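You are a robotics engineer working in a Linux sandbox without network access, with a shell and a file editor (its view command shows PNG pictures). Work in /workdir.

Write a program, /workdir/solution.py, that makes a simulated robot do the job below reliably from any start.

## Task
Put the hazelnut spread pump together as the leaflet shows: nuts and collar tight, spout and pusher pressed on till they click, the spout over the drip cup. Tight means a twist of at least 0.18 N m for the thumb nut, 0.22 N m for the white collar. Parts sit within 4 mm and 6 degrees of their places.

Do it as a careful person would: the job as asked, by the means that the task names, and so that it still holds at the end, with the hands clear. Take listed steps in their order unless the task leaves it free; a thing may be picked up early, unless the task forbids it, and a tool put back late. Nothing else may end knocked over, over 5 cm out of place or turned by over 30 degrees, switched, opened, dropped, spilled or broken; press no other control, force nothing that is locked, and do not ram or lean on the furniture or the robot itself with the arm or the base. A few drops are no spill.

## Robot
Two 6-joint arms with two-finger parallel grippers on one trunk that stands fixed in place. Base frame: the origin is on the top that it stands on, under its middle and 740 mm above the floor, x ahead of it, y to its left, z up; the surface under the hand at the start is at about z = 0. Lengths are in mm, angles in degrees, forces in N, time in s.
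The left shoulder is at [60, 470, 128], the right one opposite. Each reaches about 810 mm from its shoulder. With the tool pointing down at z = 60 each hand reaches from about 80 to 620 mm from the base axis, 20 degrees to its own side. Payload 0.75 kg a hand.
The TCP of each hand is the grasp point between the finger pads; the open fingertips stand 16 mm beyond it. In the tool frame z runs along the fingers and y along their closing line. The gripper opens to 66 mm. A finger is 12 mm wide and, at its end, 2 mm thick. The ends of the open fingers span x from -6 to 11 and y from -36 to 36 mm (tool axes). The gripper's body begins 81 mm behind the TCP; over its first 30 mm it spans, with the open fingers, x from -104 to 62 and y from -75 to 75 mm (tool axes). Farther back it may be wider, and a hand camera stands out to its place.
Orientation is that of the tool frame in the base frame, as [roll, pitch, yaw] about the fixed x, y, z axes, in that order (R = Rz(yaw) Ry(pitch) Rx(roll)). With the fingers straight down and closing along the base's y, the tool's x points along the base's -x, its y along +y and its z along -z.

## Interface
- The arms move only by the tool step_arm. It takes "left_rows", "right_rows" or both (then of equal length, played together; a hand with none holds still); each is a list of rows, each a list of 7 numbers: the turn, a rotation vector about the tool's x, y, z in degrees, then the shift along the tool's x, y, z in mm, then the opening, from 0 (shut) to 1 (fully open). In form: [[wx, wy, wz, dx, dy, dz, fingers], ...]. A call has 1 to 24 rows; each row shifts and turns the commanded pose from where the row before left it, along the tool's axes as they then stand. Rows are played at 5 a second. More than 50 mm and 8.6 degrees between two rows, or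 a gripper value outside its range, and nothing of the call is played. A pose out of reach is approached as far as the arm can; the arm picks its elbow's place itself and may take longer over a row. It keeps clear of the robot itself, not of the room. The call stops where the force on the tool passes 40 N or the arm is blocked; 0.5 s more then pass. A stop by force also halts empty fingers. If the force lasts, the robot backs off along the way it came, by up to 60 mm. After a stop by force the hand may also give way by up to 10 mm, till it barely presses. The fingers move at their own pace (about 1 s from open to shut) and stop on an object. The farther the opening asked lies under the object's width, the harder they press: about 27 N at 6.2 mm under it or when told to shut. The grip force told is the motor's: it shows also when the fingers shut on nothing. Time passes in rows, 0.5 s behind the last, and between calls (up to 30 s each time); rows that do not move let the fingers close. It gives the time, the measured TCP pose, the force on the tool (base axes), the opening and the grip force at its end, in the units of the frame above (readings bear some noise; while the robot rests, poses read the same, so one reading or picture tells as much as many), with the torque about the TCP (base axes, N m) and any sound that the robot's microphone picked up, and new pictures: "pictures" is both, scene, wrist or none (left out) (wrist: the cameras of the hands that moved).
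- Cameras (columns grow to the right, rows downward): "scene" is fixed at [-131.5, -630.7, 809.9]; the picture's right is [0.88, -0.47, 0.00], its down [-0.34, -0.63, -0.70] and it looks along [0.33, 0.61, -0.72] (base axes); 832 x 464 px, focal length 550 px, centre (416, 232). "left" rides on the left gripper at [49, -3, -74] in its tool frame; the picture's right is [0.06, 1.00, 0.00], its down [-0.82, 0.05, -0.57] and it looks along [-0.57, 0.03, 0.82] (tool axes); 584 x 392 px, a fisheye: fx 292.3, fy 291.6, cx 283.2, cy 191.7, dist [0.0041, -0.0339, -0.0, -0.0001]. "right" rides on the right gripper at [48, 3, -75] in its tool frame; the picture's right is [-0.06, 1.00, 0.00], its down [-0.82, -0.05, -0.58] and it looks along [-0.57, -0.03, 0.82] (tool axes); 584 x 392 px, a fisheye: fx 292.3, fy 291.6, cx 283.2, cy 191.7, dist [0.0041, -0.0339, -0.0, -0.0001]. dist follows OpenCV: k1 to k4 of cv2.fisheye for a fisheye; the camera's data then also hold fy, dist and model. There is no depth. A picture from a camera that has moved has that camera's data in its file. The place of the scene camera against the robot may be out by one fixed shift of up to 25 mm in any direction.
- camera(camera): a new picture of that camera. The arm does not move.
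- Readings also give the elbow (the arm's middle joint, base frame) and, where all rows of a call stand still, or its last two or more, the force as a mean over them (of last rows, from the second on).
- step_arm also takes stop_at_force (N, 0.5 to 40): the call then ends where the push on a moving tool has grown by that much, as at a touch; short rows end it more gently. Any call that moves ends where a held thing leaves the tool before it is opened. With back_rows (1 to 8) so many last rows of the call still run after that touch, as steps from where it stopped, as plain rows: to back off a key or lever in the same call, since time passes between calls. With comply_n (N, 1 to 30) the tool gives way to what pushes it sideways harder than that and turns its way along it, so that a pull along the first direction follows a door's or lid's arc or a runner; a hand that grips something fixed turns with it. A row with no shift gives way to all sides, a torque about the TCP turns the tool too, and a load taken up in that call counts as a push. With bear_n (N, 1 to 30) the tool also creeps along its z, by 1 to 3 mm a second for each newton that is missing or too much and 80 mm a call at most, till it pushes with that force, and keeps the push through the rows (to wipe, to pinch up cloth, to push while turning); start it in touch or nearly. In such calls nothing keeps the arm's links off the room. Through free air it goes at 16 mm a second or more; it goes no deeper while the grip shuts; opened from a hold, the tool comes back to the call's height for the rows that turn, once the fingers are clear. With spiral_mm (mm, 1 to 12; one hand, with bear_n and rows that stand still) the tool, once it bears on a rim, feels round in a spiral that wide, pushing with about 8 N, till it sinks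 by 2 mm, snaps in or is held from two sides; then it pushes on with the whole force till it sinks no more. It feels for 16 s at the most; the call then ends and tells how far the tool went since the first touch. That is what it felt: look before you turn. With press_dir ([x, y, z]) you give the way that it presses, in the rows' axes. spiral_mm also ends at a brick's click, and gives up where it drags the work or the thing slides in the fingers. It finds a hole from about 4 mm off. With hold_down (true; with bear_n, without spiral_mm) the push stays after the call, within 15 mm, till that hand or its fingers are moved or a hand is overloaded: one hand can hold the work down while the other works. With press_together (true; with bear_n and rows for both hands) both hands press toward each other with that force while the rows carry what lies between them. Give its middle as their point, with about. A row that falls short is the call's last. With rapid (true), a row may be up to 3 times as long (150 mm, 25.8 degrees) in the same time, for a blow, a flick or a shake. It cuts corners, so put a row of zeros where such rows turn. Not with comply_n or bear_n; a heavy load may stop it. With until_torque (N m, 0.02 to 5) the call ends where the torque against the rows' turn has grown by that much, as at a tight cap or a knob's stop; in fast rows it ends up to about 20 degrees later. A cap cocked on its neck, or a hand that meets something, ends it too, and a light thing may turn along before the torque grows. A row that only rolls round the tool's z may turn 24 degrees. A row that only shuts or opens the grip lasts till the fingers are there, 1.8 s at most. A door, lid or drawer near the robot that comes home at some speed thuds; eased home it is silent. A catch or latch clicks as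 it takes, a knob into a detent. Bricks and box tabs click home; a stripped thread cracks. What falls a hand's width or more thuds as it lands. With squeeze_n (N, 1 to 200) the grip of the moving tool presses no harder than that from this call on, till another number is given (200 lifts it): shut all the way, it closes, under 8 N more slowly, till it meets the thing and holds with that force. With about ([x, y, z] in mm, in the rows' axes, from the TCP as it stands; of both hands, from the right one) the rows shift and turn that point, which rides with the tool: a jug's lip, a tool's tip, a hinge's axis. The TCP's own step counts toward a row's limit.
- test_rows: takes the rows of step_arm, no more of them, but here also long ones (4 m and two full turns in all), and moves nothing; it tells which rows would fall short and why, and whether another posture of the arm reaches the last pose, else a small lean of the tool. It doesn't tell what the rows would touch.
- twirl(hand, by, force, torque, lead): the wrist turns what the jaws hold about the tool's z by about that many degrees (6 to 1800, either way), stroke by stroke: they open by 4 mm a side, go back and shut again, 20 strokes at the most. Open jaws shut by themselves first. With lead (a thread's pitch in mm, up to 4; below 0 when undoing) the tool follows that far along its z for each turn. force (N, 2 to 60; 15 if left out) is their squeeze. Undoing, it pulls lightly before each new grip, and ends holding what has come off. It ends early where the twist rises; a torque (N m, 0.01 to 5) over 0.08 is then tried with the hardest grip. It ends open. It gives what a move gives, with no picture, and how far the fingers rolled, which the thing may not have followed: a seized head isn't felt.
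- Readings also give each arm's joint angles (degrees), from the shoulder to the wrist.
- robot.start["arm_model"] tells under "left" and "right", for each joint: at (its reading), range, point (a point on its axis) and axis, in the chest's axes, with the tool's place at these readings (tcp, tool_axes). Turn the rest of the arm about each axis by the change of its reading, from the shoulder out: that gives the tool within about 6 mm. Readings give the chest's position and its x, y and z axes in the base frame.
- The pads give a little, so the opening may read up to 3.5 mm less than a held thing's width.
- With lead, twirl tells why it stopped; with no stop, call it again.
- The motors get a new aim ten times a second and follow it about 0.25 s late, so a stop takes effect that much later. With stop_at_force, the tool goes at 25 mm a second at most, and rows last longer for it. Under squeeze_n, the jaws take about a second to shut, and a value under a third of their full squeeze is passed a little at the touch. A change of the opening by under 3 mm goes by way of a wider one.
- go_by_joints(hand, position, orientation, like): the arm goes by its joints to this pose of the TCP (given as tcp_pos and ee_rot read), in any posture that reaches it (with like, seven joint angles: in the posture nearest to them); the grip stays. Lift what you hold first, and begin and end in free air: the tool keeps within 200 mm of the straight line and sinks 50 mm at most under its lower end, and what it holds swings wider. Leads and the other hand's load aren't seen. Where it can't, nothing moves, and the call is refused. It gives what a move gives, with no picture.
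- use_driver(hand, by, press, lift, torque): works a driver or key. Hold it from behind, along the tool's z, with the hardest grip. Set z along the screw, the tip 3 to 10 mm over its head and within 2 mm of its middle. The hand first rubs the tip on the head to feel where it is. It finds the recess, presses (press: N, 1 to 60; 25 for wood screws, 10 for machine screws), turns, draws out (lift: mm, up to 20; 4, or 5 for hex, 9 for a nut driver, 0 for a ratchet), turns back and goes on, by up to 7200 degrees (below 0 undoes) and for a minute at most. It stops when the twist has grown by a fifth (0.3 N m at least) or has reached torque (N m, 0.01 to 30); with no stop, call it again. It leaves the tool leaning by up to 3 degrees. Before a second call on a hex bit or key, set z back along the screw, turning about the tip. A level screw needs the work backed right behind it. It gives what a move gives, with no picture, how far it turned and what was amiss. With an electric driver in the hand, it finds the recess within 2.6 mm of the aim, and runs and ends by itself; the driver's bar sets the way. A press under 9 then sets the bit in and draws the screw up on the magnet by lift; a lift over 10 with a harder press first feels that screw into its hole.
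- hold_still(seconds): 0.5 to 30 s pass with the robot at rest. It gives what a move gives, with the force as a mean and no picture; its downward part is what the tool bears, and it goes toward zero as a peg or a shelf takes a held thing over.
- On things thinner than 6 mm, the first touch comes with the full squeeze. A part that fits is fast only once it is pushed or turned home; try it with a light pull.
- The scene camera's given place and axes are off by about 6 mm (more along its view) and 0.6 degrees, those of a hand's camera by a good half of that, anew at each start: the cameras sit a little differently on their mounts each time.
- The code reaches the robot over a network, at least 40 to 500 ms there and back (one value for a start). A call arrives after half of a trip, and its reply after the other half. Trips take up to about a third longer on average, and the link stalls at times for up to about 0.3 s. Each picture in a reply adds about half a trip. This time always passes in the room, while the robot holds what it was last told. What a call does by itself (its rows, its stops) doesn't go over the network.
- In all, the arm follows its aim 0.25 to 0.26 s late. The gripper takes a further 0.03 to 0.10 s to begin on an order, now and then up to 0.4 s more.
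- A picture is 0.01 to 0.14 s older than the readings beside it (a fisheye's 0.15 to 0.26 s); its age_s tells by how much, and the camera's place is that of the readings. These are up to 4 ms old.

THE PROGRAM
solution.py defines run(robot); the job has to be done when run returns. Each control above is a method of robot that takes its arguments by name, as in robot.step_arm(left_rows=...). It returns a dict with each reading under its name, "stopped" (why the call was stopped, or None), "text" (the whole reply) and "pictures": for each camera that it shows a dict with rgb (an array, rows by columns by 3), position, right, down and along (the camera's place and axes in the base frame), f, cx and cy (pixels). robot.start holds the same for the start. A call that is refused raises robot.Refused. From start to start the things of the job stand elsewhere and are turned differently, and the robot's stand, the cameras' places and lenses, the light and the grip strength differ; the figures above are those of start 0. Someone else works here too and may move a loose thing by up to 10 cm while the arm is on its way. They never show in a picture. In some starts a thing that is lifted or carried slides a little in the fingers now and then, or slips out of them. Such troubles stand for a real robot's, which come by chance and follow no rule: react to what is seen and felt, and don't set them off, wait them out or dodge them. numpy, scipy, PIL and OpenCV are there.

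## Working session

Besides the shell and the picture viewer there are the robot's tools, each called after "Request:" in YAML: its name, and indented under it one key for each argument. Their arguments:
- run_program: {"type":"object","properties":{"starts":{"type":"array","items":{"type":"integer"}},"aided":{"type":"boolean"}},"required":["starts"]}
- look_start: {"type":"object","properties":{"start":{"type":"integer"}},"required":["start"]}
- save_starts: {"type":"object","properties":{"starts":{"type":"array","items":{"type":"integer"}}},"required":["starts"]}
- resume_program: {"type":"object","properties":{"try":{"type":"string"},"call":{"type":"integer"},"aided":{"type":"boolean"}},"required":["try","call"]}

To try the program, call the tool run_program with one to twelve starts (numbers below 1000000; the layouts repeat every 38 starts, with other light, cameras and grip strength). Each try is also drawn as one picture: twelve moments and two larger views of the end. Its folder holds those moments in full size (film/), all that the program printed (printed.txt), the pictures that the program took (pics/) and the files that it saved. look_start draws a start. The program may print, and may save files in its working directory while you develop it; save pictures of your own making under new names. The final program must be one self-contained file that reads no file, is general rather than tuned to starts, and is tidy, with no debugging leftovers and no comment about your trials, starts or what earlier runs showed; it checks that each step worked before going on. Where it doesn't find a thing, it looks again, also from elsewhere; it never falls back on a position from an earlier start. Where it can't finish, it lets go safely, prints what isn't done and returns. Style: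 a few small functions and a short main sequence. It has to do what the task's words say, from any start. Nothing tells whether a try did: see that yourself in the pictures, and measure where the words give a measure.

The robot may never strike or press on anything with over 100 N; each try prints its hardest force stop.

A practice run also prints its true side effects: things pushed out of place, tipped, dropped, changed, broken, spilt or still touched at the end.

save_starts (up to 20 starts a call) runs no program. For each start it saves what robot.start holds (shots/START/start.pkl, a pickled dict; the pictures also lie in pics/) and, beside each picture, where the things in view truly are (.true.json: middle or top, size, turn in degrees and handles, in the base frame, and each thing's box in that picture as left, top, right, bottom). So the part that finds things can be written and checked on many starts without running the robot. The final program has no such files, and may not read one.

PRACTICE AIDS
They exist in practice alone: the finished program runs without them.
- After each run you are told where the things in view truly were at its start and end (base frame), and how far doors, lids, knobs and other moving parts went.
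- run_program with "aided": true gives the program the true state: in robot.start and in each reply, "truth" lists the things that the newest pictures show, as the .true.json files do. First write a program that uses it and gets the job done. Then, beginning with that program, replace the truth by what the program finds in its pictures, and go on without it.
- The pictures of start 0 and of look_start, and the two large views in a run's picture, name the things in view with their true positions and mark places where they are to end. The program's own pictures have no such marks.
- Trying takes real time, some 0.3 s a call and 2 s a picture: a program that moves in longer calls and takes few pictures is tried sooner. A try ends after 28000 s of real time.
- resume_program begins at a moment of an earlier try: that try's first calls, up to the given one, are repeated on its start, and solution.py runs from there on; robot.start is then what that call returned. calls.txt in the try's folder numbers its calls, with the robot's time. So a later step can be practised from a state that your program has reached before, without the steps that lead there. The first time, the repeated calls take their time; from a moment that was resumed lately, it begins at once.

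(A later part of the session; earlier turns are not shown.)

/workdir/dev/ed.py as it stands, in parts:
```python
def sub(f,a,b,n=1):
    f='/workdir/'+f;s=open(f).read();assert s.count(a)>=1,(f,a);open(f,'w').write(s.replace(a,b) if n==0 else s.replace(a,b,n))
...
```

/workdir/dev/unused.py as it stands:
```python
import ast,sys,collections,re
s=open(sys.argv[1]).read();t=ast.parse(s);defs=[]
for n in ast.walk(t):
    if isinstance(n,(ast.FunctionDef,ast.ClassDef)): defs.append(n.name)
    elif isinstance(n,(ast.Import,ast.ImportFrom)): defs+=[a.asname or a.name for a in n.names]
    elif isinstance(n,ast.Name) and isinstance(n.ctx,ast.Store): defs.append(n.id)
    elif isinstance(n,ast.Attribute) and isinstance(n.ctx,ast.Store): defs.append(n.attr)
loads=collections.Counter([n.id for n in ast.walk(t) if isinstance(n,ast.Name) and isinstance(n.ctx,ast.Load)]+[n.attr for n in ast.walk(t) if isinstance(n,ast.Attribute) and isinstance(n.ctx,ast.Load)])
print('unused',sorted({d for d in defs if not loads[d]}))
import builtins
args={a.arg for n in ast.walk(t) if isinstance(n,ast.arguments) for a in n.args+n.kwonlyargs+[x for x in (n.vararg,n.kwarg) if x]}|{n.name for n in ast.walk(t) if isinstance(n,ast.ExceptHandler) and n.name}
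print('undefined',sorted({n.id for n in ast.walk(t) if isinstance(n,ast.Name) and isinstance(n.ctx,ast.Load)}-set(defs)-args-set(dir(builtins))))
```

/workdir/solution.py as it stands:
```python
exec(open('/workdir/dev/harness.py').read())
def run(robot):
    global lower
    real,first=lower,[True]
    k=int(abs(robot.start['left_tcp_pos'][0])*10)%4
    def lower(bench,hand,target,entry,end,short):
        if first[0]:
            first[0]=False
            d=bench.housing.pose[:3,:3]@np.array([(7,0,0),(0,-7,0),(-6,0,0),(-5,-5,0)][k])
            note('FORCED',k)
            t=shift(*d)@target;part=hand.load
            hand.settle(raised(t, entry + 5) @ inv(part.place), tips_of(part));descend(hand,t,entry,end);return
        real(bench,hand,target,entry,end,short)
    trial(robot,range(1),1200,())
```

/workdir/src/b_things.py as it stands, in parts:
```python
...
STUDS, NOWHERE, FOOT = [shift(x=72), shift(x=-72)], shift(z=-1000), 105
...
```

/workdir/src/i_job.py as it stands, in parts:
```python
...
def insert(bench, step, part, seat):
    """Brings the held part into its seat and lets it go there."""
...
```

```bash
cd /workdir; python3 - <<'E'
import cv2,numpy as np,glob
ims=[]
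for f in ['runs/041_start21/film/00_0s.png','runs/041_start21/film/06_161s.png','runs/041_start21/film/07_192s.png']:
    im=cv2.imread(f);print(im.shape)
    ims.append(im)
h,w=ims[0].shape[:2]
cv2.imwrite('/tmp/a.png',np.vstack([cv2.resize(i,(1100,int(1100*h/w))) for i in ims[:2]]))
E
grep -n "foot\|FOOT" src/*.py; sed -n 1,192p src/e_hand.py
```

```text
(400, 640, 3)
(400, 640, 3)
(400, 640, 3)
src/b_things.py:42:        return np.vstack(self.rims + [stretch((*foot, self.low), (*foot, self.high), count) for foot in feet])
src/b_things.py:91:STUDS, NOWHERE, FOOT = [shift(x=72), shift(x=-72)], shift(z=-1000), 105
src/b_things.py:115:    + [Solid("dark", FOOT, 0, 220, 0, shift(60, y)) for y in (470, -470)],
src/d_finding.py:121:        top, footprint, inside, around, areas = carry(thing.pose, thing.hull)[:, 2].max(), np.inf, [], [], []
src/d_finding.py:129:            footprint = np.minimum(footprint, distances.min(0))
src/d_finding.py:135:                around.append(mean(shares["table"], abs(footprint - 9) < 5))
src/e_hand.py:103:        """Whether the robot lets the hand come down to a pose; close to the arm's own foot, it is asked."""
src/h_handling.py:20:    clear = shift(*unit(out.mean(0)) * max(FOOT - norm(out, axis=1).min(), 0))
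src/h_handling.py:23:    if norm(clear[:3, 3]) > 10:  # it reaches under the arm's own foot
# ---------------------------------------------------------------- moving a hand

WIDEST, FARTHEST, OVER_ALL = 66, 595, 170
SLACK = 3.2  # how far the shoulder may hang behind its aim at most
STIFFNESS = np.array([4, 4, 4, 1.5, 1.5, 1.5])  # N m a degree
REST = np.array([15.0, -25, 95, 5, 120, -45])
GRIP_POINT, WRIST_POINT = shift(1, 0, 8), (0, 0, -WRIST)
BODY_BALLS = np.array([(x, y, -98, 26) for x in (0, -20) for y in (-60, -30, 0, 30, 60)] + [(x, 0, -106, 28) for x in (-40, -62, -84)]
                      + [(48, 0, -86, 24), (0, 0, -135, 48), (0, 0, -185, 48)])


def swung(pose, pivot, point, way):
    """A pose turned about a pivot so that a point (both in its own frame) goes a short way."""
    pivot, point = carry(pose, [pivot, point])
    arm = point - pivot
    return shift(*pivot) @ as_pose([*np.degrees(np.cross(arm, way) / (arm @ arm)), 0, 0, 0]) @ shift(*-pivot) @ pose


def blend(start, end, shares):
    """Poses on the straight way from one pose to another."""
    poses = start @ as_pose(np.outer(shares, as_steps(inv(start) @ end) * (1, 1, 1, 0, 0, 0)))
    poses[:, :3, 3] += np.outer(shares, end[:3, 3] - start[:3, 3])
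    return poses


def rows_needed(start, end, pace):
    steps = as_steps(inv(start) @ end)
    return max(norm(steps[:3]) / 8, norm(steps[3:]) / pace)


def finger_balls(gap):
    """Balls (x, y, z and radius in the tool's frame) along the outer edges of the fingers."""
    back, across, side = grid([0, 9, 20, 33, 47, 60, 73], [0, 0.5, 1], [1, -1])
    x = (1 - across) * (-2.4 - 0.36 * back) + across * (7.5 + 0.28 * back)
    return np.c_[x, side * (gap / 2 + 1.3 + 0.43 * back), 15.7 - back, back / 9]


class Hand(Arm):
    """An arm that moves. It is sent to a goal (joint angles) plus a bias that makes up for the joints' give."""

    def __init__(self, robot, name):
        super().__init__(name, robot.start)
        self.robot, self.other, self.load, self.opening, self.clicks = robot, self, None, WIDEST, 0
        self.aim, self.allowed = self.reading(), {}
        self.start_anew()

    @property
    def pose(self):
        return self.tool()

    def meant(self):
        return self.tool(self.goal)

    def push(self):
        """How hard the hand bears down, beyond the joints' friction."""
        return self.reply.get(self.name + "_mean force", self.reply[self.name + "_ft_force"])[2] - 3.5

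    def twist(self):
        """The torque against a right-hand turn about the tool's z, beyond the joint's friction."""
        return -np.dot(self.reply[self.name + "_ft_torque"], self.reading()[:3, 2]) - 0.05

    def spans(self, part):
        width = GRIPS[part.name].width
        return max(width - (13 if part.name == "barrel" else 4), 0.9) < self.gap() < width + 5

    def holds(self):
        return self.load is not None and self.spans(self.load)

    def call(self, control, **arguments):
        self.reply = self.other.reply = getattr(self.robot, control)(**arguments)
        self.clicks += bool(re.search("heard.*(click|snap)", self.reply["text"]))

    def start_anew(self):
        """Goes on from where the hand is, with a bias that keeps it from hanging below its goal."""
        self.goal, self.bias, self.slack = self.joints(), np.array([0, -SLACK, 0, 0, 0, 0]), SLACK

    def fix_aim(self):
        """Gives the arm its commanded pose outright, as rows only change it. To be done in free air."""
        aim = links(self.side, self.goal + self.bias)[2]
        angles = Rotation.from_matrix(aim[:3, :3]).as_euler("xyz", degrees=True)
        with contextlib.suppress(self.robot.Refused):
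            self.call("go_by_joints", hand=self.name, position=aim[:3, 3].tolist(), orientation=angles.tolist(),
                      like=self.reply[self.name + "_joint angles"])
            self.aim = aim

    def send(self, steps, still, **options):
        """Plays steps; tells whether they got to the end or were stopped by the torque asked for."""
        rows = [[*map(float, step), self.opening / WIDEST] for step in steps + [np.zeros(6)] * still]
        for first in range(0, len(rows), 24):
            self.call("step_arm", **{self.name + "_rows": rows[first:first + 24]}, **options)
            if why := self.reply["stopped"]:
                self.aim, self.other.aim, self.goal = self.reading(), self.other.reading(), self.joints()
                if "torque" not in why:
                    raise Trouble(why)
                self.play([self.goal], still=0)
                return False
            if "would meet" in self.reply["text"]:
                self.aim, self.goal = self.reading(), self.joints()
                raise Trouble("the arm comes too near the robot itself")
        return True

    def may_reach(self, pose, gap):
        """Whether the robot lets the hand come down to a pose; close to the arm's own foot, it is asked."""
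        out, key = (pose[:3, 3] - self.shoulder) * (1, 1, 0), pose.round(2).tobytes()
        if norm(out) < 200 and key not in self.allowed:
            above, there = self.solve(raised(shift(*-unit(out)) @ pose, np.array([150, 0])))[0]
            path = [self.aim, *links(self.side, np.vstack([np.linspace(self.goal, above, 12)[1:], there]))[2]]
            rows = [[*map(float, as_steps(inv(a) @ b)), gap / WIDEST] for a, b in zip(path, path[1:])]
            answer = self.robot.test_rows(**{self.name + "_rows": rows})["text"]
            note("    ask", norm(out), np.degrees(np.arcsin(pose[:2, 2] @ unit(out)[:2])), np.degrees(np.arcsin(pose[:2, 1] @ unit(out)[:2])), answer[:150])  # dev
            self.allowed[key] = not re.search("no clear posture|would meet", answer)
        return self.allowed.get(key, True)

    def play(self, path, still=2):
        """Takes the joints along a path."""
        steps = []
        for self.goal in path:
            aim = links(self.side, self.goal + self.bias)[2]
            for pose in blend(self.aim, aim, np.linspace(0, 1, int(rows_needed(self.aim, aim, 48) / 1.03) + 2)[1:]):
                steps.append(as_steps(inv(self.aim) @ pose))
                self.aim = pose
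        self.send(steps, still)

    def roll(self, by, pace=24, still=1, **options):
        """Turns the last joint alone."""
        count = int(abs(by) / pace) + 1
        self.goal, self.aim = self.goal - (0, 0, 0, 0, 0, self.side * by), self.aim @ turn("z", by)
        return self.send([(0, 0, by / count, 0, 0, 0)] * count, still, **options)

    def grip(self, opening, squeeze=200):
        self.opening = min(opening, WIDEST)
        self.send([], 1, squeeze_n=squeeze)

    def arc(self, start, end):
        """A path on which all joints turn evenly."""
        rough = self.tool(np.linspace(start, end, 9))
        count = max(sum(rows_needed(a, b, 40) for a, b in zip(rough, rough[1:])), abs(end - start).max() / 7)
        return np.linspace(start, end, int(count * 1.1) + 2)[1:]

    def rise(self, pose, height, pace=30):
        """A path straight up from a pose, as far as that is within reach and the elbow does not swing far back."""
        poses = raised(pose, np.linspace(0, height, int(height / pace) + 2))
        wrist = poses[:, :3, 3] - WRIST * poses[:, :3, 2] - self.shoulder
        nearest, farthest = np.sqrt(np.maximum([FOREARM**2 - (wrist[:, 2] - 290) ** 2, (FARTHEST + 4) ** 2 - wrist[:, 2] ** 2], 0))
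        out = norm(wrist[:, :2], axis=1)
        poses[:, :2, 3] += unit(wrist[:, :2]) * (np.clip(out, nearest - 100, farthest) - out)[:, None]
        return np.clip(self.solve(poses)[0], *(JOINT_RANGE + (2, -2)).T)

    def ease(self):
        """Stops bearing on anything, and stays where it is."""
        self.bias = np.array([0, -1.2, -0.3, 0, 0, 0])
        self.play([self.joints()], still=1)

    def lift(self, height):
        self.start_anew()
        self.play(self.rise(self.pose, height, 14)[1:], still=3)

    def nudge(self, pose, tip, drop, gain, force=0):
        """Goes so far down, or bears down so much harder. With a gain, it also makes up for the error of the tip (a point
        in the tool's frame) sideways from a pose; as the large joints stick, the wrist alone does that for the last mm."""
        now, here = self.joints(), self.pose
        level = raised(pose, (carry(here, tip) - carry(pose, tip))[2])
        off = (carry(here, WRIST_POINT) - carry(level, WRIST_POINT)) * (1, 1, 0)
        level = swung(level, tip, WRIST_POINT, unit(off) * min(norm(off), 2.5))
        end = self.solve(raised(blend(here, level, [gain])[0], -drop))[0]
        levers = (carry(here, tip) - carry(self.tool(now + np.eye(6)), [tip])[:, 0])[:, 2] / np.radians(1000)
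        self.bias = np.clip(self.bias + self.goal - now + force * levers / STIFFNESS, -5, 5)
        if abs(end[1] - now[1]) > 0.1 and self.push() < 3:
            self.bias[1] = min(self.bias[1], -self.slack) if end[1] < now[1] else max(self.bias[1], -0.8)
        self.play(np.linspace(now, end, int(rows_needed(here, self.tool(end), 7)) + 2)[1:])
        if self.joints()[1] < now[1] - 0.1:
            self.slack = (self.joints() - self.goal - self.bias)[1]

    def settle(self, pose, tips=GRIP_POINT[None, :3, 3], near=0.5):
        """Comes down to a pose in steps, till the tips (points in the tool's frame) are there."""
        lowest, highest = -2 - near, 2.5 * near
        for count in range(24):
            miss = carry(self.pose, tips) - carry(pose, tips)
            aside, above = norm(miss[:, :2], axis=1).max(), miss[:, 2].mean()
            note("      settle", count, miss.mean(0), as_steps(inv(pose) @ self.pose)[:3], self.joints() - self.goal - self.bias, self.push(), quiet=True)  # dev
            if self.push() > 12:
                raise Trouble("the hand meets something")
            if aside < near * (1 + count / 8) and lowest < above < highest:
                return note("settled", count, aside, above, as_steps(inv(pose) @ self.pose)[:3])  # dev
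                return
            drop = max(0.7 * above, above - 8, 2) if above > highest else min(above, -4) if above < lowest else 0
            self.nudge(pose, tips.mean(0), drop, 1 if drop > 6 else 0.7)
        if aside > 4 * near or abs(above) > 4:
            raise Trouble("the hand does not come to rest at its place")

    def look(self):
        return Shot(self, self.robot.camera(camera=self.name)["pictures"][self.name])
```

View /tmp/a.png

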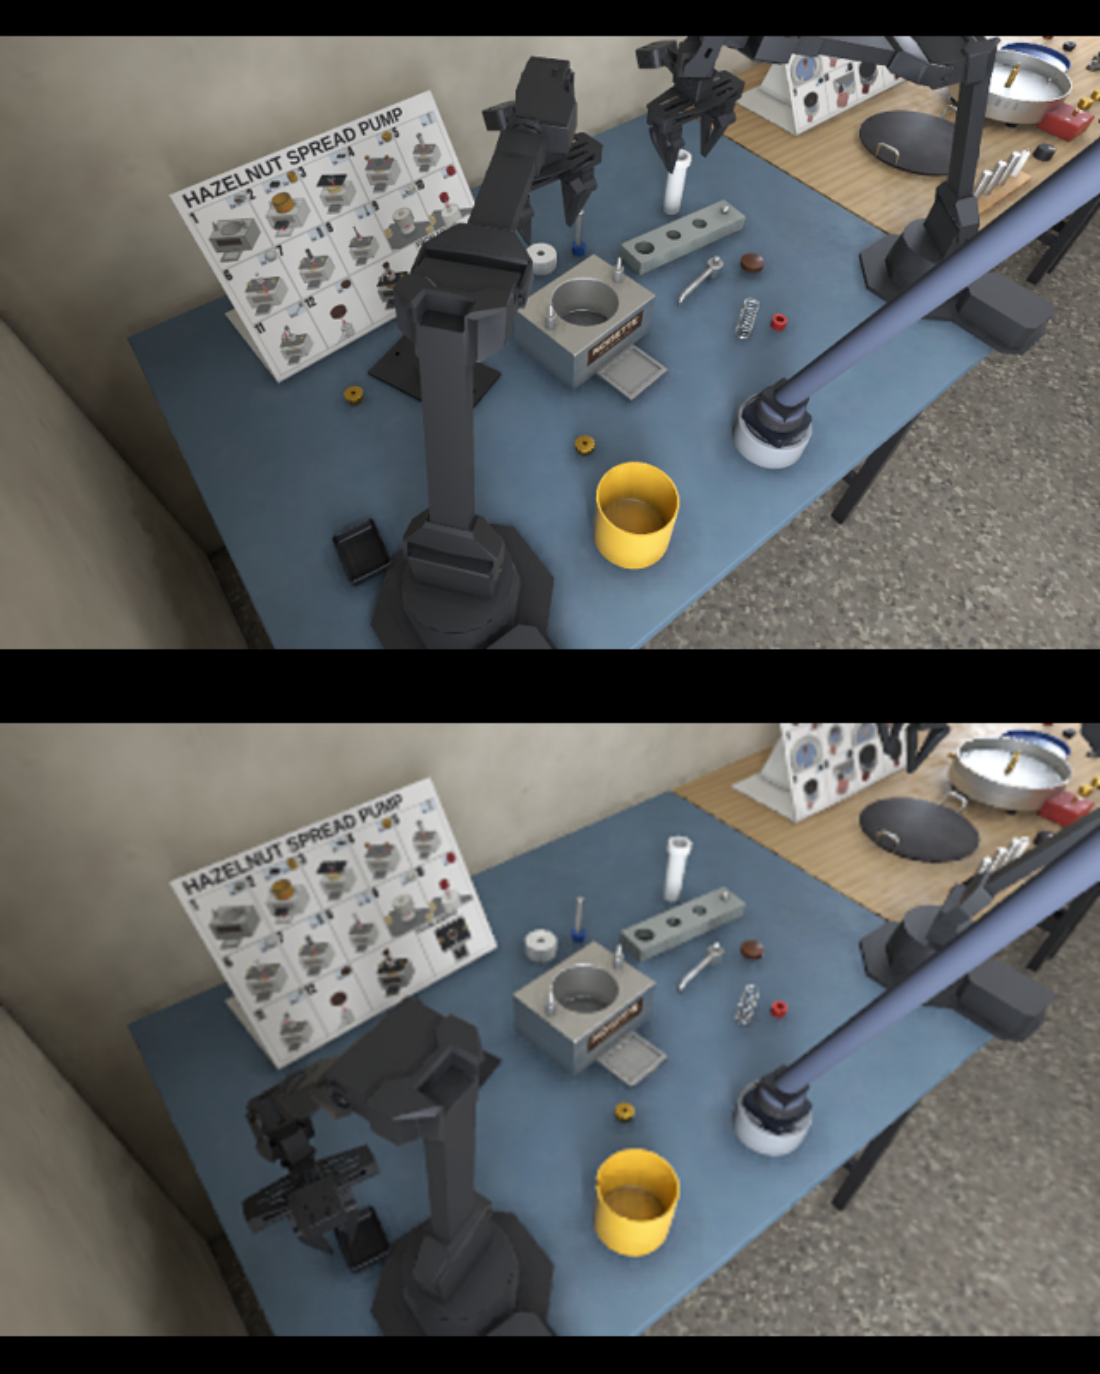

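```bash
cd /workdir; python3 - <<'E'
import sys;sys.path.insert(0,'dev')
from ed import sub
sub('src/h_handling.py',"max(FOOT - norm(out, axis=1).min(), 0))","max(FOOT + 14 - norm(out, axis=1).min(), 0))")
E
cat src/a_geometry.py; sed -n 1,86p src/b_things.py
```

```text
"""Puts the hazelnut spread pump together as its leaflet shows.

The hand cameras survey the table and calibrate the arms. Then each part is
found, gripped, measured in the fingers, brought to its place and checked there.
Lengths are in mm, angles in degrees; a pose is a 4 x 4 matrix.
"""
import collections
import contextlib
import functools
import itertools
import re

import cv2
import numpy as np
from numpy.linalg import inv, norm
from scipy.linalg import block_diag
from scipy.optimize import least_squares
from scipy.spatial.transform import Rotation


class Trouble(Exception):
    """A step did not work out."""


# ---------------------------------------------------------------- poses and arms

SIDES = {"left": 1, "right": -1}
UPPER_ARM, FOREARM, WRIST, CRANK = 305.94, 300.0, 199.7, 11.31
JOINT_RANGE = np.array([(-175, 175), (-104, 70), (2, 178), (-175, 175), (-105, 126), (-175, 175)])


def shift(x=0.0, y=0.0, z=0.0):
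    pose = np.tile(np.eye(4), np.broadcast(x, y, z).shape + (1, 1))
    pose[..., 0, 3], pose[..., 1, 3], pose[..., 2, 3] = x, y, z
    return pose


def turn(axis, angle):
    i, j = {"x": (1, 2), "y": (2, 0), "z": (0, 1)}[axis]
    pose, angle = np.tile(np.eye(4), np.shape(angle) + (1, 1)), np.radians(angle)
    pose[..., i, i] = pose[..., j, j] = np.cos(angle)
    pose[..., j, i], pose[..., i, j] = np.sin(angle), -np.sin(angle)
    return pose


def raised(pose, height):
    return shift(z=height) @ pose


def moved_to(pose, point):
    return shift(*point - pose[:3, 3]) @ pose


def heading(pose):
    return np.degrees(np.arctan2(pose[1, 0], pose[0, 0]))


def upright(pose):
    """That pose, standing flat on the table."""
    return shift(*pose[:2, 3]) @ turn("z", heading(pose))


def about(pivot, move):
    """A move, given in a pivot's frame, as one in the base frame."""
    return pivot @ move @ inv(pivot)


def as_pose(steps):
    """Rotation vector and shift (six numbers) to a pose."""
    steps = np.array(steps, float)
    pose = shift(*steps[..., 3:].T)
    pose[..., :3, :3] = Rotation.from_rotvec(steps[..., :3], degrees=True).as_matrix()
    return pose


def as_steps(pose):
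    return np.concatenate([Rotation.from_matrix(pose[..., :3, :3]).as_rotvec(degrees=True), pose[..., :3, 3]], -1)


def carry(pose, points):
    return np.asarray(points, float) @ np.swapaxes(pose[..., :3, :3], -1, -2) + (
        pose[:3, 3] if pose.ndim == 2 else pose[..., None, :3, 3])


def unit(vectors):
    return vectors / (norm(vectors, axis=-1, keepdims=True) + 1e-12)


def grid(*axes):
    return [a.ravel() for a in np.meshgrid(*axes, indexing="ij")]


def links(side, joints):
    """Poses of the elbow, the wrist and the tool."""
    q = np.moveaxis(np.asarray(joints, float), -1, 0)
    elbow = shift(60, 470 * side, 128) @ turn("z", -side * q[0]) @ turn("y", q[1]) @ shift(60, 0, 300)
    wrist = elbow @ turn("y", q[2]) @ turn("z", -side * q[3]) @ shift(z=FOREARM) @ turn("y", q[4])
    return elbow, wrist, wrist @ turn("z", -side * q[5]) @ shift(z=WRIST)


def joints_for(side, tool):
    """Joint angles (elbow up) for tool poses, and the wrist's distance from the shoulder."""
    x, y, z = np.moveaxis(tool[..., :3, 3] - WRIST * tool[..., :3, 2] - (60, 470 * side, 128), -1, 0)
    reach = np.sqrt(x * x + y * y + z * z)
    d = np.clip(reach, 20, UPPER_ARM + FOREARM - 0.5)
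    bearing = np.degrees(np.arctan2(y, x))
    lean = np.degrees(np.arctan2(np.hypot(x, y), z) - np.arccos((UPPER_ARM**2 + d * d - FOREARM**2) / (2 * UPPER_ARM * d)))
    bend = 180 - np.degrees(np.arccos((UPPER_ARM**2 + FOREARM**2 - d * d) / (2 * UPPER_ARM * FOREARM)))
    rest = turn("y", -lean - bend) @ turn("z", -bearing) @ tool
    wrist = np.degrees([-side * np.arctan2(rest[..., 1, 2], rest[..., 0, 2]), np.arccos(np.clip(rest[..., 2, 2], -1, 1)),
                        -side * np.arctan2(rest[..., 2, 1], -rest[..., 2, 0])])
    return np.stack([-side * bearing, lean - CRANK, bend + CRANK, *wrist], -1), reach


class Arm:
    """An arm's kinematics, with the errors of its readings as far as they are known."""

    def __init__(self, name, reply):
        self.name, self.side, self.reply = name, SIDES[name], reply
        self.shoulder = np.array([60.0, 470 * self.side, 128])
        self.errors = np.zeros(12)  # six joint offsets, the base's shift, the camera's turn
        picture = reply["pictures"][name]
        camera = shift(*picture["position"])
        camera[:3, :3] = Rotation.from_matrix(np.array([picture[k] for k in ("right", "down", "along")]).T).as_matrix()
        self.sighted = inv(self.reading()) @ camera

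    def reading(self):
        pose = shift(*self.reply[self.name + "_tcp_pos"])
        pose[:3, :3] = Rotation.from_euler("xyz", self.reply[self.name + "_ee_rot"], degrees=True).as_matrix()
        return pose

    def joints(self):
        return joints_for(self.side, self.reading())[0]

    def gap(self):
        return self.reply[self.name + "_finger_gap"]

    def tool(self, joints=None):
        joints = self.joints() if joints is None else joints
        return shift(*self.errors[6:9]) @ links(self.side, joints + self.errors[:6])[2]

    def solve(self, tool):
        joints, reach = joints_for(self.side, shift(*-self.errors[6:9]) @ tool)
        return joints - self.errors[:6], reach

    def mount(self):
        return shift(z=8) @ as_pose([*self.errors[9:], 0, 0, -8]) @ self.sighted
# ---------------------------------------------------------------- things

def stretch(start, end, count):
    """Points along a line, each with the step that it stands for."""
    step = (np.array(end, float) - start) / count
    return np.hstack([start + np.outer(np.arange(count) + 0.5, step), np.tile(step, (count, 1))])


def rim(size, height):
    """Points and steps around a circle (size is its radius) or a rectangle (its half widths)."""
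    if np.isscalar(size):
        count = int(24 + size)
        angle = np.arange(count) * 2 * np.pi / count
        x, y, step = size * np.cos(angle), size * np.sin(angle), 2 * np.pi / count
        return np.c_[x, y, 0 * x + height, -y * step, x * step, 0 * x]
    corners = np.array([(1, 1, 1), (-1, 1, 1), (-1, -1, 1), (1, -1, 1)]) * (*size, height)
    return np.vstack([stretch(corners[i - 1], corners[i], int(8 + size[1 - i % 2] / 4)) for i in range(4)])


class Solid:
    """A cylinder, a box or (without height) a ball, along the z of its place. Without a colour it shows no edges."""

    def __init__(self, colour, size, low, high, bore=0, place=np.eye(4)):
        self.colour, self.size, self.low, self.high, self.bore, self.place = colour, size, low, high, bore, place
        self.round, self.ball = np.isscalar(size), low == high
        self.rims = [rim(size, low), rim(size, high)] + ([rim(bore, high)] if bore else [])

    def edges(self, eye):
        """Points and steps along the edges and, as seen from the eye, the outline."""
        if self.ball:
            to_eye = eye - (0, 0, self.low)
            share = min(self.size**2 / (to_eye @ to_eye), 0.9)
            facing = turn("z", np.degrees(np.arctan2(eye[1], eye[0]))) @ turn("y", np.degrees(np.arccos(unit(to_eye)[2])))
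            outline = rim(self.size * np.sqrt(1 - share), share * norm(to_eye))
            return np.hstack([carry(shift(z=self.low) @ facing, outline[:, :3]), outline[:, 3:] @ facing[:3, :3].T])
        if self.round:
            angles = np.arctan2(eye[1], eye[0]) + np.arccos(min(1, self.size / (np.hypot(*eye[:2]) + 1e-9))) * np.array([1, -1])
            feet = self.size * np.c_[np.cos(angles), np.sin(angles)]
        else:
            feet = np.array([(1, 1), (-1, 1), (-1, -1), (1, -1)]) * self.size
        count = int(4 + (self.high - self.low) / 5)
        return np.vstack(self.rims + [stretch((*foot, self.low), (*foot, self.high), count) for foot in feet])

    def hides(self, eye, points):
        """Which points it hides from the eye."""
        way = points - eye + 1e-9

        def between(axis, low, high):
            a, b = (low - eye[axis]) / way[:, axis], (high - eye[axis]) / way[:, axis]
            return np.minimum(a, b), np.maximum(a, b)

        def within(size, margin):
            if np.isscalar(size):
                a, b = (way[:, :2] ** 2).sum(1), way[:, :2] @ eye[:2]
                root = np.sqrt(np.maximum(b * b - a * (eye[:2] @ eye[:2] - (size + margin) ** 2), 0))
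                return (-b - root) / a, (-b + root) / a
            (a, b), (c, d) = (between(i, -size[i] - margin, size[i] + margin) for i in (0, 1))
            return np.maximum(a, c), np.minimum(b, d)

        core = 0.65 * self.size if self.ball else -0.1
        (a, b), (c, d) = within(core if self.ball else self.size, -0.1), between(2, self.low - core, self.high + core)
        enters, leaves = np.maximum(np.maximum(a, c), 0), np.minimum(np.minimum(b, d), 1 - 0.3 / norm(way, axis=1))
        a, b = within(self.bore, 0.1) if self.bore else (1, 0)
        return (leaves > enters + 1e-6) & ~((a <= enters) & (b >= leaves))

    def distance(self, points):
        """How far points lie outside of it (negative inside), its bore counting as filled."""
        x, y, z = np.moveaxis(points, -1, 0)
        if self.ball:
            return np.sqrt(x * x + y * y + (z - self.low) ** 2) - self.size
        outside = [np.hypot(x, y) - self.size] if self.round else [abs(x) - self.size[0], abs(y) - self.size[1]]
        outside.append(np.maximum(self.low - z, z - self.high))
        return np.sqrt(sum(np.maximum(o, 0) ** 2 for o in outside)) + np.minimum(np.max(outside, 0), 0)


class Coil(Solid):
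    """The spring: a tube from afar; from near by, ten turns of wire that hide nothing, the first and the last one closed."""

    def edges(self, eye):
        if norm(eye - (0, 0, 35)) > 200:
            return super().edges(eye)
        turns = np.linspace(-5, 5, 161)
        wire = np.c_[-10.9 * np.sin(2 * np.pi * turns), 10.9 * np.cos(2 * np.pi * turns), 35 + 2 * turns + 6.05 * turns.clip(-4, 4)]
        steps = np.gradient(wire, axis=0)
        return np.vstack([np.c_[wire + half * unit(np.cross(steps, wire - eye)), steps] for half in (0.75, -0.75)])
```

```bash
cd /workdir; cat src/c_camera.py src/d_finding.py; cat dev/build.py
```

```text
# ---------------------------------------------------------------- pictures

FINGER_OUTLINE = np.array([(-28, 7, -56), (-2.4, -0.1, 15.7), (7.5, -0.1, 15.7), (7.5, 1.3, 15.7),
                           (19.5, 22, -38), (25.5, 25, -44), (25.5, 120, -44)])
FINGER_EDGES = np.array([[(7.5, -0.1, 15.7), (-2.4, -0.1, 15.7)], [(-2.4, -0.1, 15.7), (-17.6, 4.15, -26.7)],
                         [(7.5, 1.28, 15.7), (12.9, 13.6, -11.7)]])


COLOURS = {"table": [(0, 0, 0), (0.02, 0, 0.04), (-0.01, 0, -0.04)], "light": [(0.12, -0.1, 0.03), (0.1, -0.08, -0.005)],
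           "dark": [(0.12, -0.08, -0.06), (0.06, -0.02, -0.12)], "yellow": [(0.22, -0.45, -0.02), (0.45, -1.1, 0)],
           "red": [(0.55, -0.08, -0.03), (1, -0.15, -0.06)], "brown": [(0.4, -0.28, -0.04)], "blue": [(-0.2, 0.35, -0.04)]}


def lookup(image, pixels):
    flat = pixels.reshape(-1, 2).astype(np.float32)
    padded = np.resize(flat, (len(flat) // 1000 + 1, 1000, 2))
    values = cv2.remap(image, padded, None, cv2.INTER_LINEAR)
    return values.reshape(-1, *image.shape[2:])[:len(flat)].reshape(pixels.shape[:-1] + image.shape[2:])


FINE, COARSE = 0.6, 1.5


def slopes(rgb, blur):
    lab = cv2.GaussianBlur(cv2.cvtColor(rgb.astype(np.float32) / 255, cv2.COLOR_RGB2Lab), (0, 0), blur)
    dx, dy = (cv2.Sobel(lab, cv2.CV_32F, i, 1 - i) / 8 for i in (1, 0))
    return np.dstack([(dx * dx).sum(2), (dy * dy).sum(2), 2 * (dx * dy).sum(2)])


def contrast(slope, pixels, normals):
    """How much more the colour changes across an edge than along it."""
    xx, yy, xy = np.moveaxis(lookup(slope, pixels), -1, 0)
    nx, ny = normals[..., 0], normals[..., 1]
    across = np.maximum(xx * nx * nx + yy * ny * ny + xy * nx * ny, 0)
    return np.maximum(np.sqrt(across) - np.sqrt(np.maximum(xx + yy - across, 0)), 0)


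def nearest_edges(slope, pixels, normals, spread):
    """The way from each pixel to the likeliest edge along its normal, and that edge's weight."""
    way = np.arange(-3 * spread, 3 * spread + 0.01, 0.5 if spread > 1 else 0.25)
    sharp = contrast(slope, pixels[:, None] + way[:, None] * normals[:, None], normals[:, None])
    merit = sharp / (sharp + 6) * np.exp(-(way / spread) ** 2 / 4)
    merit[:, 1:-1] *= (sharp[:, 1:-1] >= sharp[:, :-2]) & (sharp[:, 1:-1] >= sharp[:, 2:])
    merit[:, [0, -1]] = 0
    best = merit.argmax(1)
    near = sharp**4 * (abs(way - way[best, None]) < 1.3) + 1e-12
    peak = sharp[np.arange(len(best)), best] * (best > 0)
    return (near * way).sum(1) / near.sum(1), (peak / (peak + 2)) ** 2


class Shot:
    """A hand camera's picture with the arm's state when it was taken."""

    def __init__(self, arm, picture):
        self.arm, self.joints, self.gap, self.rgb = arm, arm.joints(), arm.gap(), picture["rgb"]
        self.focal, self.centre = np.array([picture["f"], picture["fy"]]), np.array([picture["cx"], picture["cy"]])
        self.lens = [*picture["dist"][::-1], 1]
        self.error = np.eye(4)
        self.mask_fingers()

    @functools.lru_cache(16)
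    def slopes(self, blur):
        return slopes(self.rgb, blur)

    def camera(self):
        return self.error @ self.arm.tool(self.joints) @ self.arm.mount()

    def pixels(self, points):
        """Where points, given in the camera's frame, show."""
        off = np.hypot(points[..., 0], points[..., 1]) + 1e-9
        angle = np.minimum(np.arctan2(off, points[..., 2]), 1.5)
        return points[..., :2] * (angle * np.polyval(self.lens, angle**2) / off)[..., None] * self.focal + self.centre

    def rays(self, pixels):
        flat = (pixels - self.centre) / self.focal
        angle = seen = norm(flat, axis=-1, keepdims=True)
        for _ in range(6):
            angle = seen / np.polyval(self.lens, angle**2)
        return np.concatenate([unit(flat) * np.sin(angle), np.cos(angle)], -1)

    def edge_pixels(self, points, tangents):
        """Pixels of edge points, the edges' normals there and the length that each point stands for."""
        pixels = self.pixels(points)
        along = (self.pixels(points + 0.01 * tangents) - pixels) * 100
        return pixels, unit(along)[..., ::-1] * (-1, 1), norm(along, axis=-1)

    def outline(self, things, scene):
        """The points of these things' edges that show: owners, points (camera's frame), pixels, normals, weights."""
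        camera = self.camera()
        edges = [thing.edges(camera[:3, 3]) for thing in things]
        owners, edges = np.repeat(np.arange(len(things)), [len(e) for e in edges]), np.vstack(edges)
        points = carry(inv(camera), edges[:, :3])
        pixels, normals, lengths = self.edge_pixels(points, edges[:, 3:] @ camera[:3, :3])
        shows = (lookup(self.clear, pixels) > 0) & (points[:, 2] > 20)
        for thing in scene:
            shows[shows] = ~thing.hides(camera[:3, 3], edges[shows, :3])
        return owners[shows], points[shows], pixels[shows], normals[shows], np.minimum(lengths[shows] / 3, 2)

    def tints(self):
        """Red and blue against green, and the brightness, as logarithms."""
        red, green, blue = np.log(cv2.GaussianBlur(self.rgb, (0, 0), 0.7) + np.float32(4)).transpose(2, 0, 1)
        return np.dstack([red - green, blue - green, 0.08 * green])

    def colours(self):
        """For each pixel, which of the COLOURS it has, counting from 1; 0 where the fingers hide it."""
        usual = np.float32([t for tints in COLOURS.values() for t in tints])
        numbers = np.repeat(np.arange(len(COLOURS)) + 1, [len(tints) for tints in COLOURS.values()])
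        likeness = (self.tints() - self.arm.table_tint) @ usual.T - (usual**2).sum(1) / 2
        return (numbers[likeness.argmax(2)] * self.clear).astype(np.uint8)

    def colours_beside(self, things):
        """The colours, 0 also where these things show."""
        camera, pixels = self.camera(), np.dstack(np.indices(self.clear.shape)[::-1])[1::3, 1::3]
        ends, free = carry(camera, 2000 * self.rays(pixels.reshape(-1, 2))), np.ones(pixels.shape[:2], np.uint8)
        for thing in things:
            free.flat[thing.hides(camera[:3, 3], ends)] = 0
        return self.colours * cv2.resize(cv2.erode(free, None), self.clear.shape[::-1], interpolation=cv2.INTER_NEAREST)

    def mask_fingers(self):
        rows, columns = np.indices(self.rgb.shape[:2])
        hidden = (np.hypot(columns - self.centre[0], rows - self.centre[1]) > 1.04 * self.focal[0]).astype(np.uint8)
        for side in (1, -1):
            corners = (FINGER_OUTLINE + (0, self.gap / 2, 0)) * (1, side, 1)
            outline = self.pixels(carry(inv(self.arm.mount()), np.vstack(np.linspace(corners[:-1], corners[1:], 12, axis=1))))
            cv2.fillPoly(hidden, [np.vstack([outline, (outline[-1, 0], 900), (outline[0, 0], 900)]).round().astype(np.int32)], 1)
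        hidden[[0, -1]] = hidden[:, [0, -1]] = 1
        self.clear = 1 - cv2.dilate(hidden, np.ones((5, 5)))


def sight_camera(arm, shots):
    """Finds the camera's place on the gripper from the edges of the fingers."""
    shot, ends = shots[0], FINGER_EDGES + (0, np.median([s.gap for s in shots]) / 2, 0)
    ends = np.vstack([ends, ends * (1, -1, 1)])
    counts = (8, 30, 30) * 2
    points = np.vstack([a + np.outer(np.linspace(0.1, 0.9, n), b - a) for (a, b), n in zip(ends, counts)])
    tangents = np.repeat(ends[:, 1] - ends[:, 0], counts, 0)
    usual = np.median([s.rgb for s in shots], 0)
    fine, coarse = slopes(usual, FINE), slopes(usual, 2)
    view = inv(arm.sighted)
    normals = shot.edge_pixels(carry(view, points), tangents @ view[:3, :3].T)[1]
    tries = np.array(grid([0], [0], [0], *[np.arange(-15, 15.1, 1.25)] * 3)).T
    merit = contrast(coarse, shot.pixels(carry(view @ as_pose(tries), points)), normals)
    steps = tries[np.sqrt(merit).sum(1).argmax()]
    for spread in (3, 2, 1, 1):
        def place(x):
            return shot.pixels(carry(view @ as_pose(x), points))
        way, weight = nearest_edges(fine, place(steps), normals, spread)
        edges = place(steps) + way[:, None] * normals
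        steps = least_squares(lambda x: np.r_[((place(x) - edges) * normals).sum(1) * weight, 2 * x[:3]],
                              steps, loss="cauchy", f_scale=0.4 * spread).x
    arm.sighted = inv(as_pose(steps)) @ arm.sighted
    for shot in shots:
        shot.mask_fingers()


def table_tint(shots):
    """The commonest tint of what lies between the arms."""
    tints = []
    for shot in shots:
        pixels = shot.pixels(carry(inv(shot.camera()), np.c_[(*grid(range(50, 500, 15), range(-450, 451, 15), [0]),)]))
        tints.append(lookup(shot.tints(), pixels)[lookup(shot.clear, pixels) > 0])
    return np.median(np.vstack(tints), 0)


ERROR_SPREAD = np.tile([1, 0.5, 0.5, 2.5, 2.5, 2.5, 5, 5, 1, 0.3, 0.3, 0.3], len(SIDES))


def shared_features(shots):
    """Pairs of pictures and the rays, in their cameras' frames, to spots that both show."""
    sift, found, pairs = cv2.SIFT_create(contrastThreshold=0.02), [], []
    for shot in shots:
        mask = cv2.erode(shot.clear, np.ones((11, 11)))
        spots, looks = sift.detectAndCompute(cv2.cvtColor(shot.rgb, cv2.COLOR_RGB2GRAY), mask)
        found.append((shot.rays(np.array([s.pt for s in spots]).reshape(-1, 2) - 0.25), looks))
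    for (i, (rays_i, looks_i)), (j, (rays_j, looks_j)) in itertools.combinations(enumerate(found), 2):
        if min(len(rays_i), len(rays_j)) > 1:
            pairs += [(i, j, rays_i[a.queryIdx], rays_j[a.trainIdx])
                      for a, b in cv2.BFMatcher().knnMatch(looks_i, looks_j, 2) if a.distance < 0.7 * b.distance]
    return [np.array(column) for column in zip(*pairs)]


def cameras_with(errors, arms, shots):
    for arm, own in zip(arms, errors.reshape(2, -1)):
        arm.errors = own
    return np.array([shot.camera() for shot in shots])


def calibrate(arms, shots):
    """Finds the errors of the arms' readings: with them, the rays to each shared spot meet."""
    first, second, rays_a, rays_b = shared_features(shots)

    def misses(errors):
        cameras = cameras_with(errors, arms, shots)
        a, b = (np.einsum("nij,nj->ni", cameras[k, :3, :3], rays) for k, rays in ((first, rays_a), (second, rays_b)))
        base = cameras[second, :3, 3] - cameras[first, :3, 3]
        a_side, b_side = np.cross(a, base), np.cross(b, base)
        return 290 * (a_side * b).sum(1) / np.sqrt((a_side**2 + b_side**2).sum(1) + 1)

    errors, prior = np.zeros(24), np.diag(ERROR_SPREAD ** -2.0) * 10
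    for spread in np.repeat([16, 8, 4, 2, 1.2], 3):
        miss = misses(errors)
        slope = np.array([misses(errors + e) - miss for e in np.eye(24) * 0.01]) * 100
        weighted = slope / (1 + (miss / spread) ** 2) ** 2 / spread**2
        errors = errors - np.linalg.solve(weighted @ slope.T + prior, weighted @ miss + prior @ errors)
    cameras_with(errors, arms, shots)
# ---------------------------------------------------------------- measuring and finding

ON_TABLE, UNDER_HAND = (0.01, 0.01, 30, 30, 30, 0.01), (0.01, 0.01, 30, 30, 30, 0.6)
CAMERA_SLACK = (0.04, 0.04, 0.04, 0.2, 0.2, 0.2)
RIGID = (0.001,) * 6
CELL, LEVELS = 4, (4, 12, 22, 45, 75, 105, 180)
LYING = {name: [turn("x", 90)] for name in ("liner", "thumb nut", "spring", "collar", "portion ring")} | {
    "barrel": [turn("x", 87.4)], "piston": [turn("x", 94.8)], "spout": turn("x", 4.8) @ turn("y", [90, -90])}


def edge_terms(shot, things, scene, pivots, moved, spread):
    """How far the edges in a shot lie from those of the things, and how that changes with steps about the pivots."""
    owners, points, pixels, normals, weights = shot.outline(things, scene)
    way, sharp = nearest_edges(shot.slopes(FINE), pixels, normals, spread)
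    slope = ((shot.pixels(points + 0.01 * np.eye(3)[:, None]) - pixels) * normals).sum(2).T * 100
    columns = []
    for back, signs in zip([*inv(pivots) @ shot.camera(), np.eye(4)], moved + [[-1] * len(things)]):
        along = slope @ back[:3, :3].T * np.array(signs)[owners, None]
        columns += [np.radians(np.cross(carry(back, points), along)), along]
    return np.hstack(columns), way, weights * sharp


def fit(shots, scene, loose, slack=RIGID, passes=(4, 2.5, 1.5, 1, 1)):
    """Moves the loose things (thing, pivot, spread of its six steps) till their edges lie on those in the shots.
    The cameras move too, within their slack (six spreads, or the covariance of all their steps)."""
    movers, pivots, spreads = map(list, zip(*loose))
    things = [t for t in scene if any(t.rides_on(m) for m in movers)]
    moved = [[t.rides_on(m) for t in things] for m in movers]
    starts, errors = [(m.place, m.place @ inv(m.pose)) for m in movers], [s.error for s in shots]
    frames = np.array(pivots + [s.camera() for s in shots])
    slack = slack if np.ndim(slack) == 2 else np.diag(np.tile(slack, len(shots)) ** 2)
    prior = block_diag(np.diag(np.concatenate(spreads) ** -2.0), inv(slack))
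    steps, shared = np.zeros(len(prior)), 6 * len(movers)
    for spread in passes:
        terms, change = [edge_terms(shot, things, scene, pivots, moved, spread) for shot in shots], np.zeros(len(prior))
        for _ in range(3):
            firmness, pull = prior.copy(), -prior @ steps
            for k, (slope, way, weights) in enumerate(terms):
                own = np.r_[:shared, shared + 6 * k + np.arange(6)]
                weighted = slope.T * weights / (1 + ((way - slope @ change[own]) / (0.5 * spread + 0.1)) ** 2) ** 2
                firmness[np.ix_(own, own)] += weighted @ slope
                pull[own] += weighted @ way
            change = np.linalg.solve(firmness, pull)
        steps += change
        moves = about(frames, as_pose(steps.reshape(-1, 6)))
        for mover, (place, to_base), move in zip(movers, starts, moves):
            mover.place = about(to_base, move) @ place
        for shot, error, move in zip(shots, errors, moves[len(movers):]):
            shot.error = move @ error


def recalibrate(arms, shots, scene, things):
    """Corrects the arms' errors so that these things, of known size, stand on the table in all shots."""
    errors = np.concatenate([arm.errors for arm in arms])
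    changed = [cameras_with(errors + e, arms, shots) for e in np.eye(24) * 0.01]
    back = inv(cameras_with(errors, arms, shots))
    effects = np.array([as_steps(back @ cameras).ravel() for cameras in changed]) * 100
    slack = effects.T * ERROR_SPREAD**2 @ effects + np.diag(np.tile(CAMERA_SLACK, len(shots)) ** 2)
    fit(shots, scene, [(thing, shift(*thing.centre()), ON_TABLE) for thing in things], slack, (3, 2, 1.5, 1))
    steps = as_steps(back @ cameras_with(errors, arms, shots)).ravel()
    for shot in shots:
        shot.error = np.eye(4)
    cameras_with(errors + ERROR_SPREAD**2 * (effects @ np.linalg.solve(slack, steps)), arms, shots)


def slide(thing, shots, scene, moves):
    """Moves the thing by that one of the moves which puts its edges on the most contrast."""
    merit = np.zeros(len(moves))
    for shot in shots:
        _, points, _, normals, weights = shot.outline([t for t in scene if t.rides_on(thing)], scene)
        few = slice(None, None, 1 + len(points) // 150)
        pixels = shot.pixels(carry(about(inv(shot.camera()), moves), points[few]))
        sharp = contrast(shot.slopes(COARSE), pixels, normals[few])
        merit += (sharp / (sharp + 2) * lookup(shot.clear, pixels)) @ weights[few] * few.step
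    thing.put(moves[merit.argmax()] @ thing.pose, thing.base)


def match(thing, shots, scene, trust=0):
    """The share of the thing's edges that the shots show where they should be; with trust, few edges tell little."""
    found, total = trust / 2, trust + 5
    for shot in shots:
        _, _, pixels, normals, weights = shot.outline([t for t in scene if t.rides_on(thing)], scene)
        way, sharp = nearest_edges(shot.slopes(FINE), pixels, normals, 1)
        found, total = found + (weights * np.sqrt(sharp) * np.exp(-way**2 / 2)).sum(), total + weights.sum()
    return found / total


def best_views(shots, point, count):
    """The shots that show a point from nearest."""
    def distance(shot):
        local = carry(inv(shot.camera()), point)
        return norm(local) + 500 * (lookup(shot.clear, shot.pixels(local[None]))[0] == 0)
    return sorted(shots, key=distance)[:count]


class Plan:
    """How many of the shots show each colour at the spots of level planes over the table, the known things apart."""

    def __init__(self, shots, known):
        self.shots, self.shares, pictures = shots, {}, [shot.colours_beside(known) for shot in shots]
        self.spots = x, y = np.mgrid[-200:860:CELL, -720:720:CELL]
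        for level in LEVELS:
            spots, counts = np.float32(np.dstack([x, y, 0 * x + level, 0 * x + 1])), np.zeros((len(COLOURS) + 1, x.size))
            for shot, picture in zip(shots, pictures):
                points = cv2.transform(spots, inv(shot.camera())[:3])
                colours = cv2.remap(picture, np.float32(shot.pixels(points)), None, cv2.INTER_NEAREST)
                counts[colours.ravel(), np.arange(x.size)] += (np.einsum("ijk,ijk->ij", points, points).ravel() / 300**2) ** -1.5
            self.shares[level] = dict(zip(COLOURS, np.float32(counts[1:] / (counts[1:].sum(0) + 0.02)).reshape(-1, *x.shape)))

    def table(self):
        """The table top, as a flat box."""
        bare = cv2.morphologyEx(np.uint8(self.shares[LEVELS[0]]["table"] > 0.6), cv2.MORPH_OPEN, np.ones((7, 7)))
        _, patches, sizes, _ = cv2.connectedComponentsWithStats(bare)
        middle, size, angle = cv2.minAreaRect(np.float32(self.spots[:, patches == 1 + sizes[1:, -1].argmax()].T))
        return Solid("table", (size[0] / 2, size[1] / 2), -5000, 5000, 0, shift(*middle) @ turn("z", angle))

    def likeness(self, thing, stride):
        """For each shift of the thing from the origin: how far it has its colours there, and table around it."""
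        reach = int(thing.radius / CELL / stride) + 4
        x, y = CELL * stride * np.mgrid[-reach:reach + 1, -reach:reach + 1]
        top, footprint, inside, around, areas = carry(thing.pose, thing.hull)[:, 2].max(), np.inf, [], [], []

        def mean(share, mask):
            return cv2.filter2D(share[::stride, ::stride], -1, np.float32(mask / mask.sum()), borderType=cv2.BORDER_CONSTANT)

        for level in [level for level in LEVELS if level < top + 1]:
            points, shares = np.dstack([x, y, 0 * x + level]), self.shares[level]
            distances = np.array([s.distance(carry(inv(thing.pose @ s.place), points)) for s in thing.coloured])
            footprint = np.minimum(footprint, distances.min(0))
            for colour in {s.colour for s, d in zip(thing.coloured, distances) if d.min() < stride}:
                cut = distances[[s.colour == colour for s in thing.coloured]].min(0) < stride
                plain = colour in ("light", "dark")
                share = (0.5 * shares[colour] + 0.5 * (shares["light"] + shares["dark"])) if plain else shares[colour]
                inside.append(np.log(mean(share, cut) + 0.01))
                around.append(mean(shares["table"], abs(footprint - 9) < 5))
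                areas.append(cut.sum() * (1 if plain else 4))
        return np.exp(2 * np.average(inside, 0, areas)) * (np.average(around, 0, areas) + 0.05)

    def guesses(self, thing, tilt):
        """Poses of the thing with that tilt and their likeness, the likeliest first."""
        found, rest, stride = [], thing.resting(tilt), 1 + int(thing.radius / 90)
        for yaw in [0] if thing.round and tilt[2, 2] == 1 else np.arange(0, 360, 7.5 if thing.radius > 50 else 15):
            thing.put(turn("z", yaw) @ rest)
            likeness = self.likeness(thing, stride)
            peaks = np.argwhere((likeness == cv2.dilate(likeness, np.ones((7, 7)))) & (likeness > 0.03))
            found += [(likeness[i, j], shift(*self.spots[:, i * stride, j * stride]) @ thing.pose) for i, j in peaks]
        return sorted(found, key=lambda guess: -guess[0])


def sideways(reach, count=15):
    return shift(*grid(*[np.linspace(-reach, reach, count)] * 2))


def refit(thing, shots, scene, reach, spread=ON_TABLE):
    """Fits a thing on the table to the shots, within some reach of where it is; gives how well it matches."""
    thing.lay_down()
    start, fits, coiled = thing.pose, [], thing.name == "spring" and len(shots) < 3
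    for spin in range(0, 360, 60 if coiled else 360):
        thing.put(start @ turn("z", spin))
        slide(thing, shots, scene, sideways(reach))
        fit(shots, scene, [(thing, shift(*thing.centre()), spread)], passes=(4, 2.5, 1.5, 1))
        fits.append((match(thing, shots, scene), thing.pose))
    merit, thing.place = max(fits, key=lambda f: f[0])
    if coiled:
        thing.unspin(start)
    return merit


def has_room(thing, scene, table):
    """Whether the thing, where it is, lies on the table and within no other thing."""
    hull = carry(thing.pose, thing.hull[::7])
    core = hull.mean(0) + (hull - hull.mean(0)) * np.resize([1, 0.1, 0.4, 0.7], len(hull))[:, None]
    return (np.mean(table.distance(carry(inv(table.place), hull)) > -12) < 0.35
            and all(np.mean(t.distance(core) < 1) < 0.12 for t in scene if not t.rides_on(thing)))


def find(thing, plan, scene, table):
    """Puts the thing where colours and edges speak most for it; gives how well they do."""
    best = (0, thing.pose)
    for tilt in [np.eye(4), *LYING.get(thing.name, [])]:
        tried, first = [], 0
        for likeness, pose in plan.guesses(thing, tilt):
            if len(tried) > 5 or likeness < 0.45 * first:
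                break
            thing.put(pose)
            hull = carry(pose, thing.hull[::7])
            if any(norm(hull - h, axis=1).mean() < 0.3 * thing.radius + 8 for h in tried) or not has_room(thing, scene, table):
                continue
            tried, first = tried + [hull], first or likeness
            merit = refit(thing, best_views(plan.shots, thing.centre(), 7), scene, 8 + thing.radius / 6)
            merit *= has_room(thing, scene, table) * 0.65 ** sum(norm(thing.centre() - spot) < 15 for spot in thing.missed_at)
            LOG.append((thing.name, tilt, likeness, merit, thing.pose))  # dev
            best = max(best, (merit * likeness**0.5, thing.pose), key=lambda b: b[0])
        if best[0] > 0.33 and tilt[2, 2] == 1:
            break
    thing.put(best[1])
    return best[0]
"""build.py OUT: joins the src modules into one file without the development lines."""
import glob,sys,ast
parts=[]
for f in sorted(glob.glob('/workdir/src/*.py')):
    parts.append(''.join(l for l in open(f) if not l.rstrip().endswith('# dev')).strip('\n'))
s='\n\n\n'.join(parts)+'\n';ast.parse(s);assert 'note(' not in s and 'LOG' not in s
open(sys.argv[1],'w').write(s);print(len(s.splitlines()),'lines')
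```

```bash
cd /workdir; python3 dev/build.py solution.py; python3 dev/unused.py solution.py; cp solution.py dev/solution042.py; rm -rf dev/src042; cp -r src dev/src042; python3 -m pyflakes solution.py 2>/dev/null | head
```

```text
1638 lines
unused ['_', 'run']
undefined []
```

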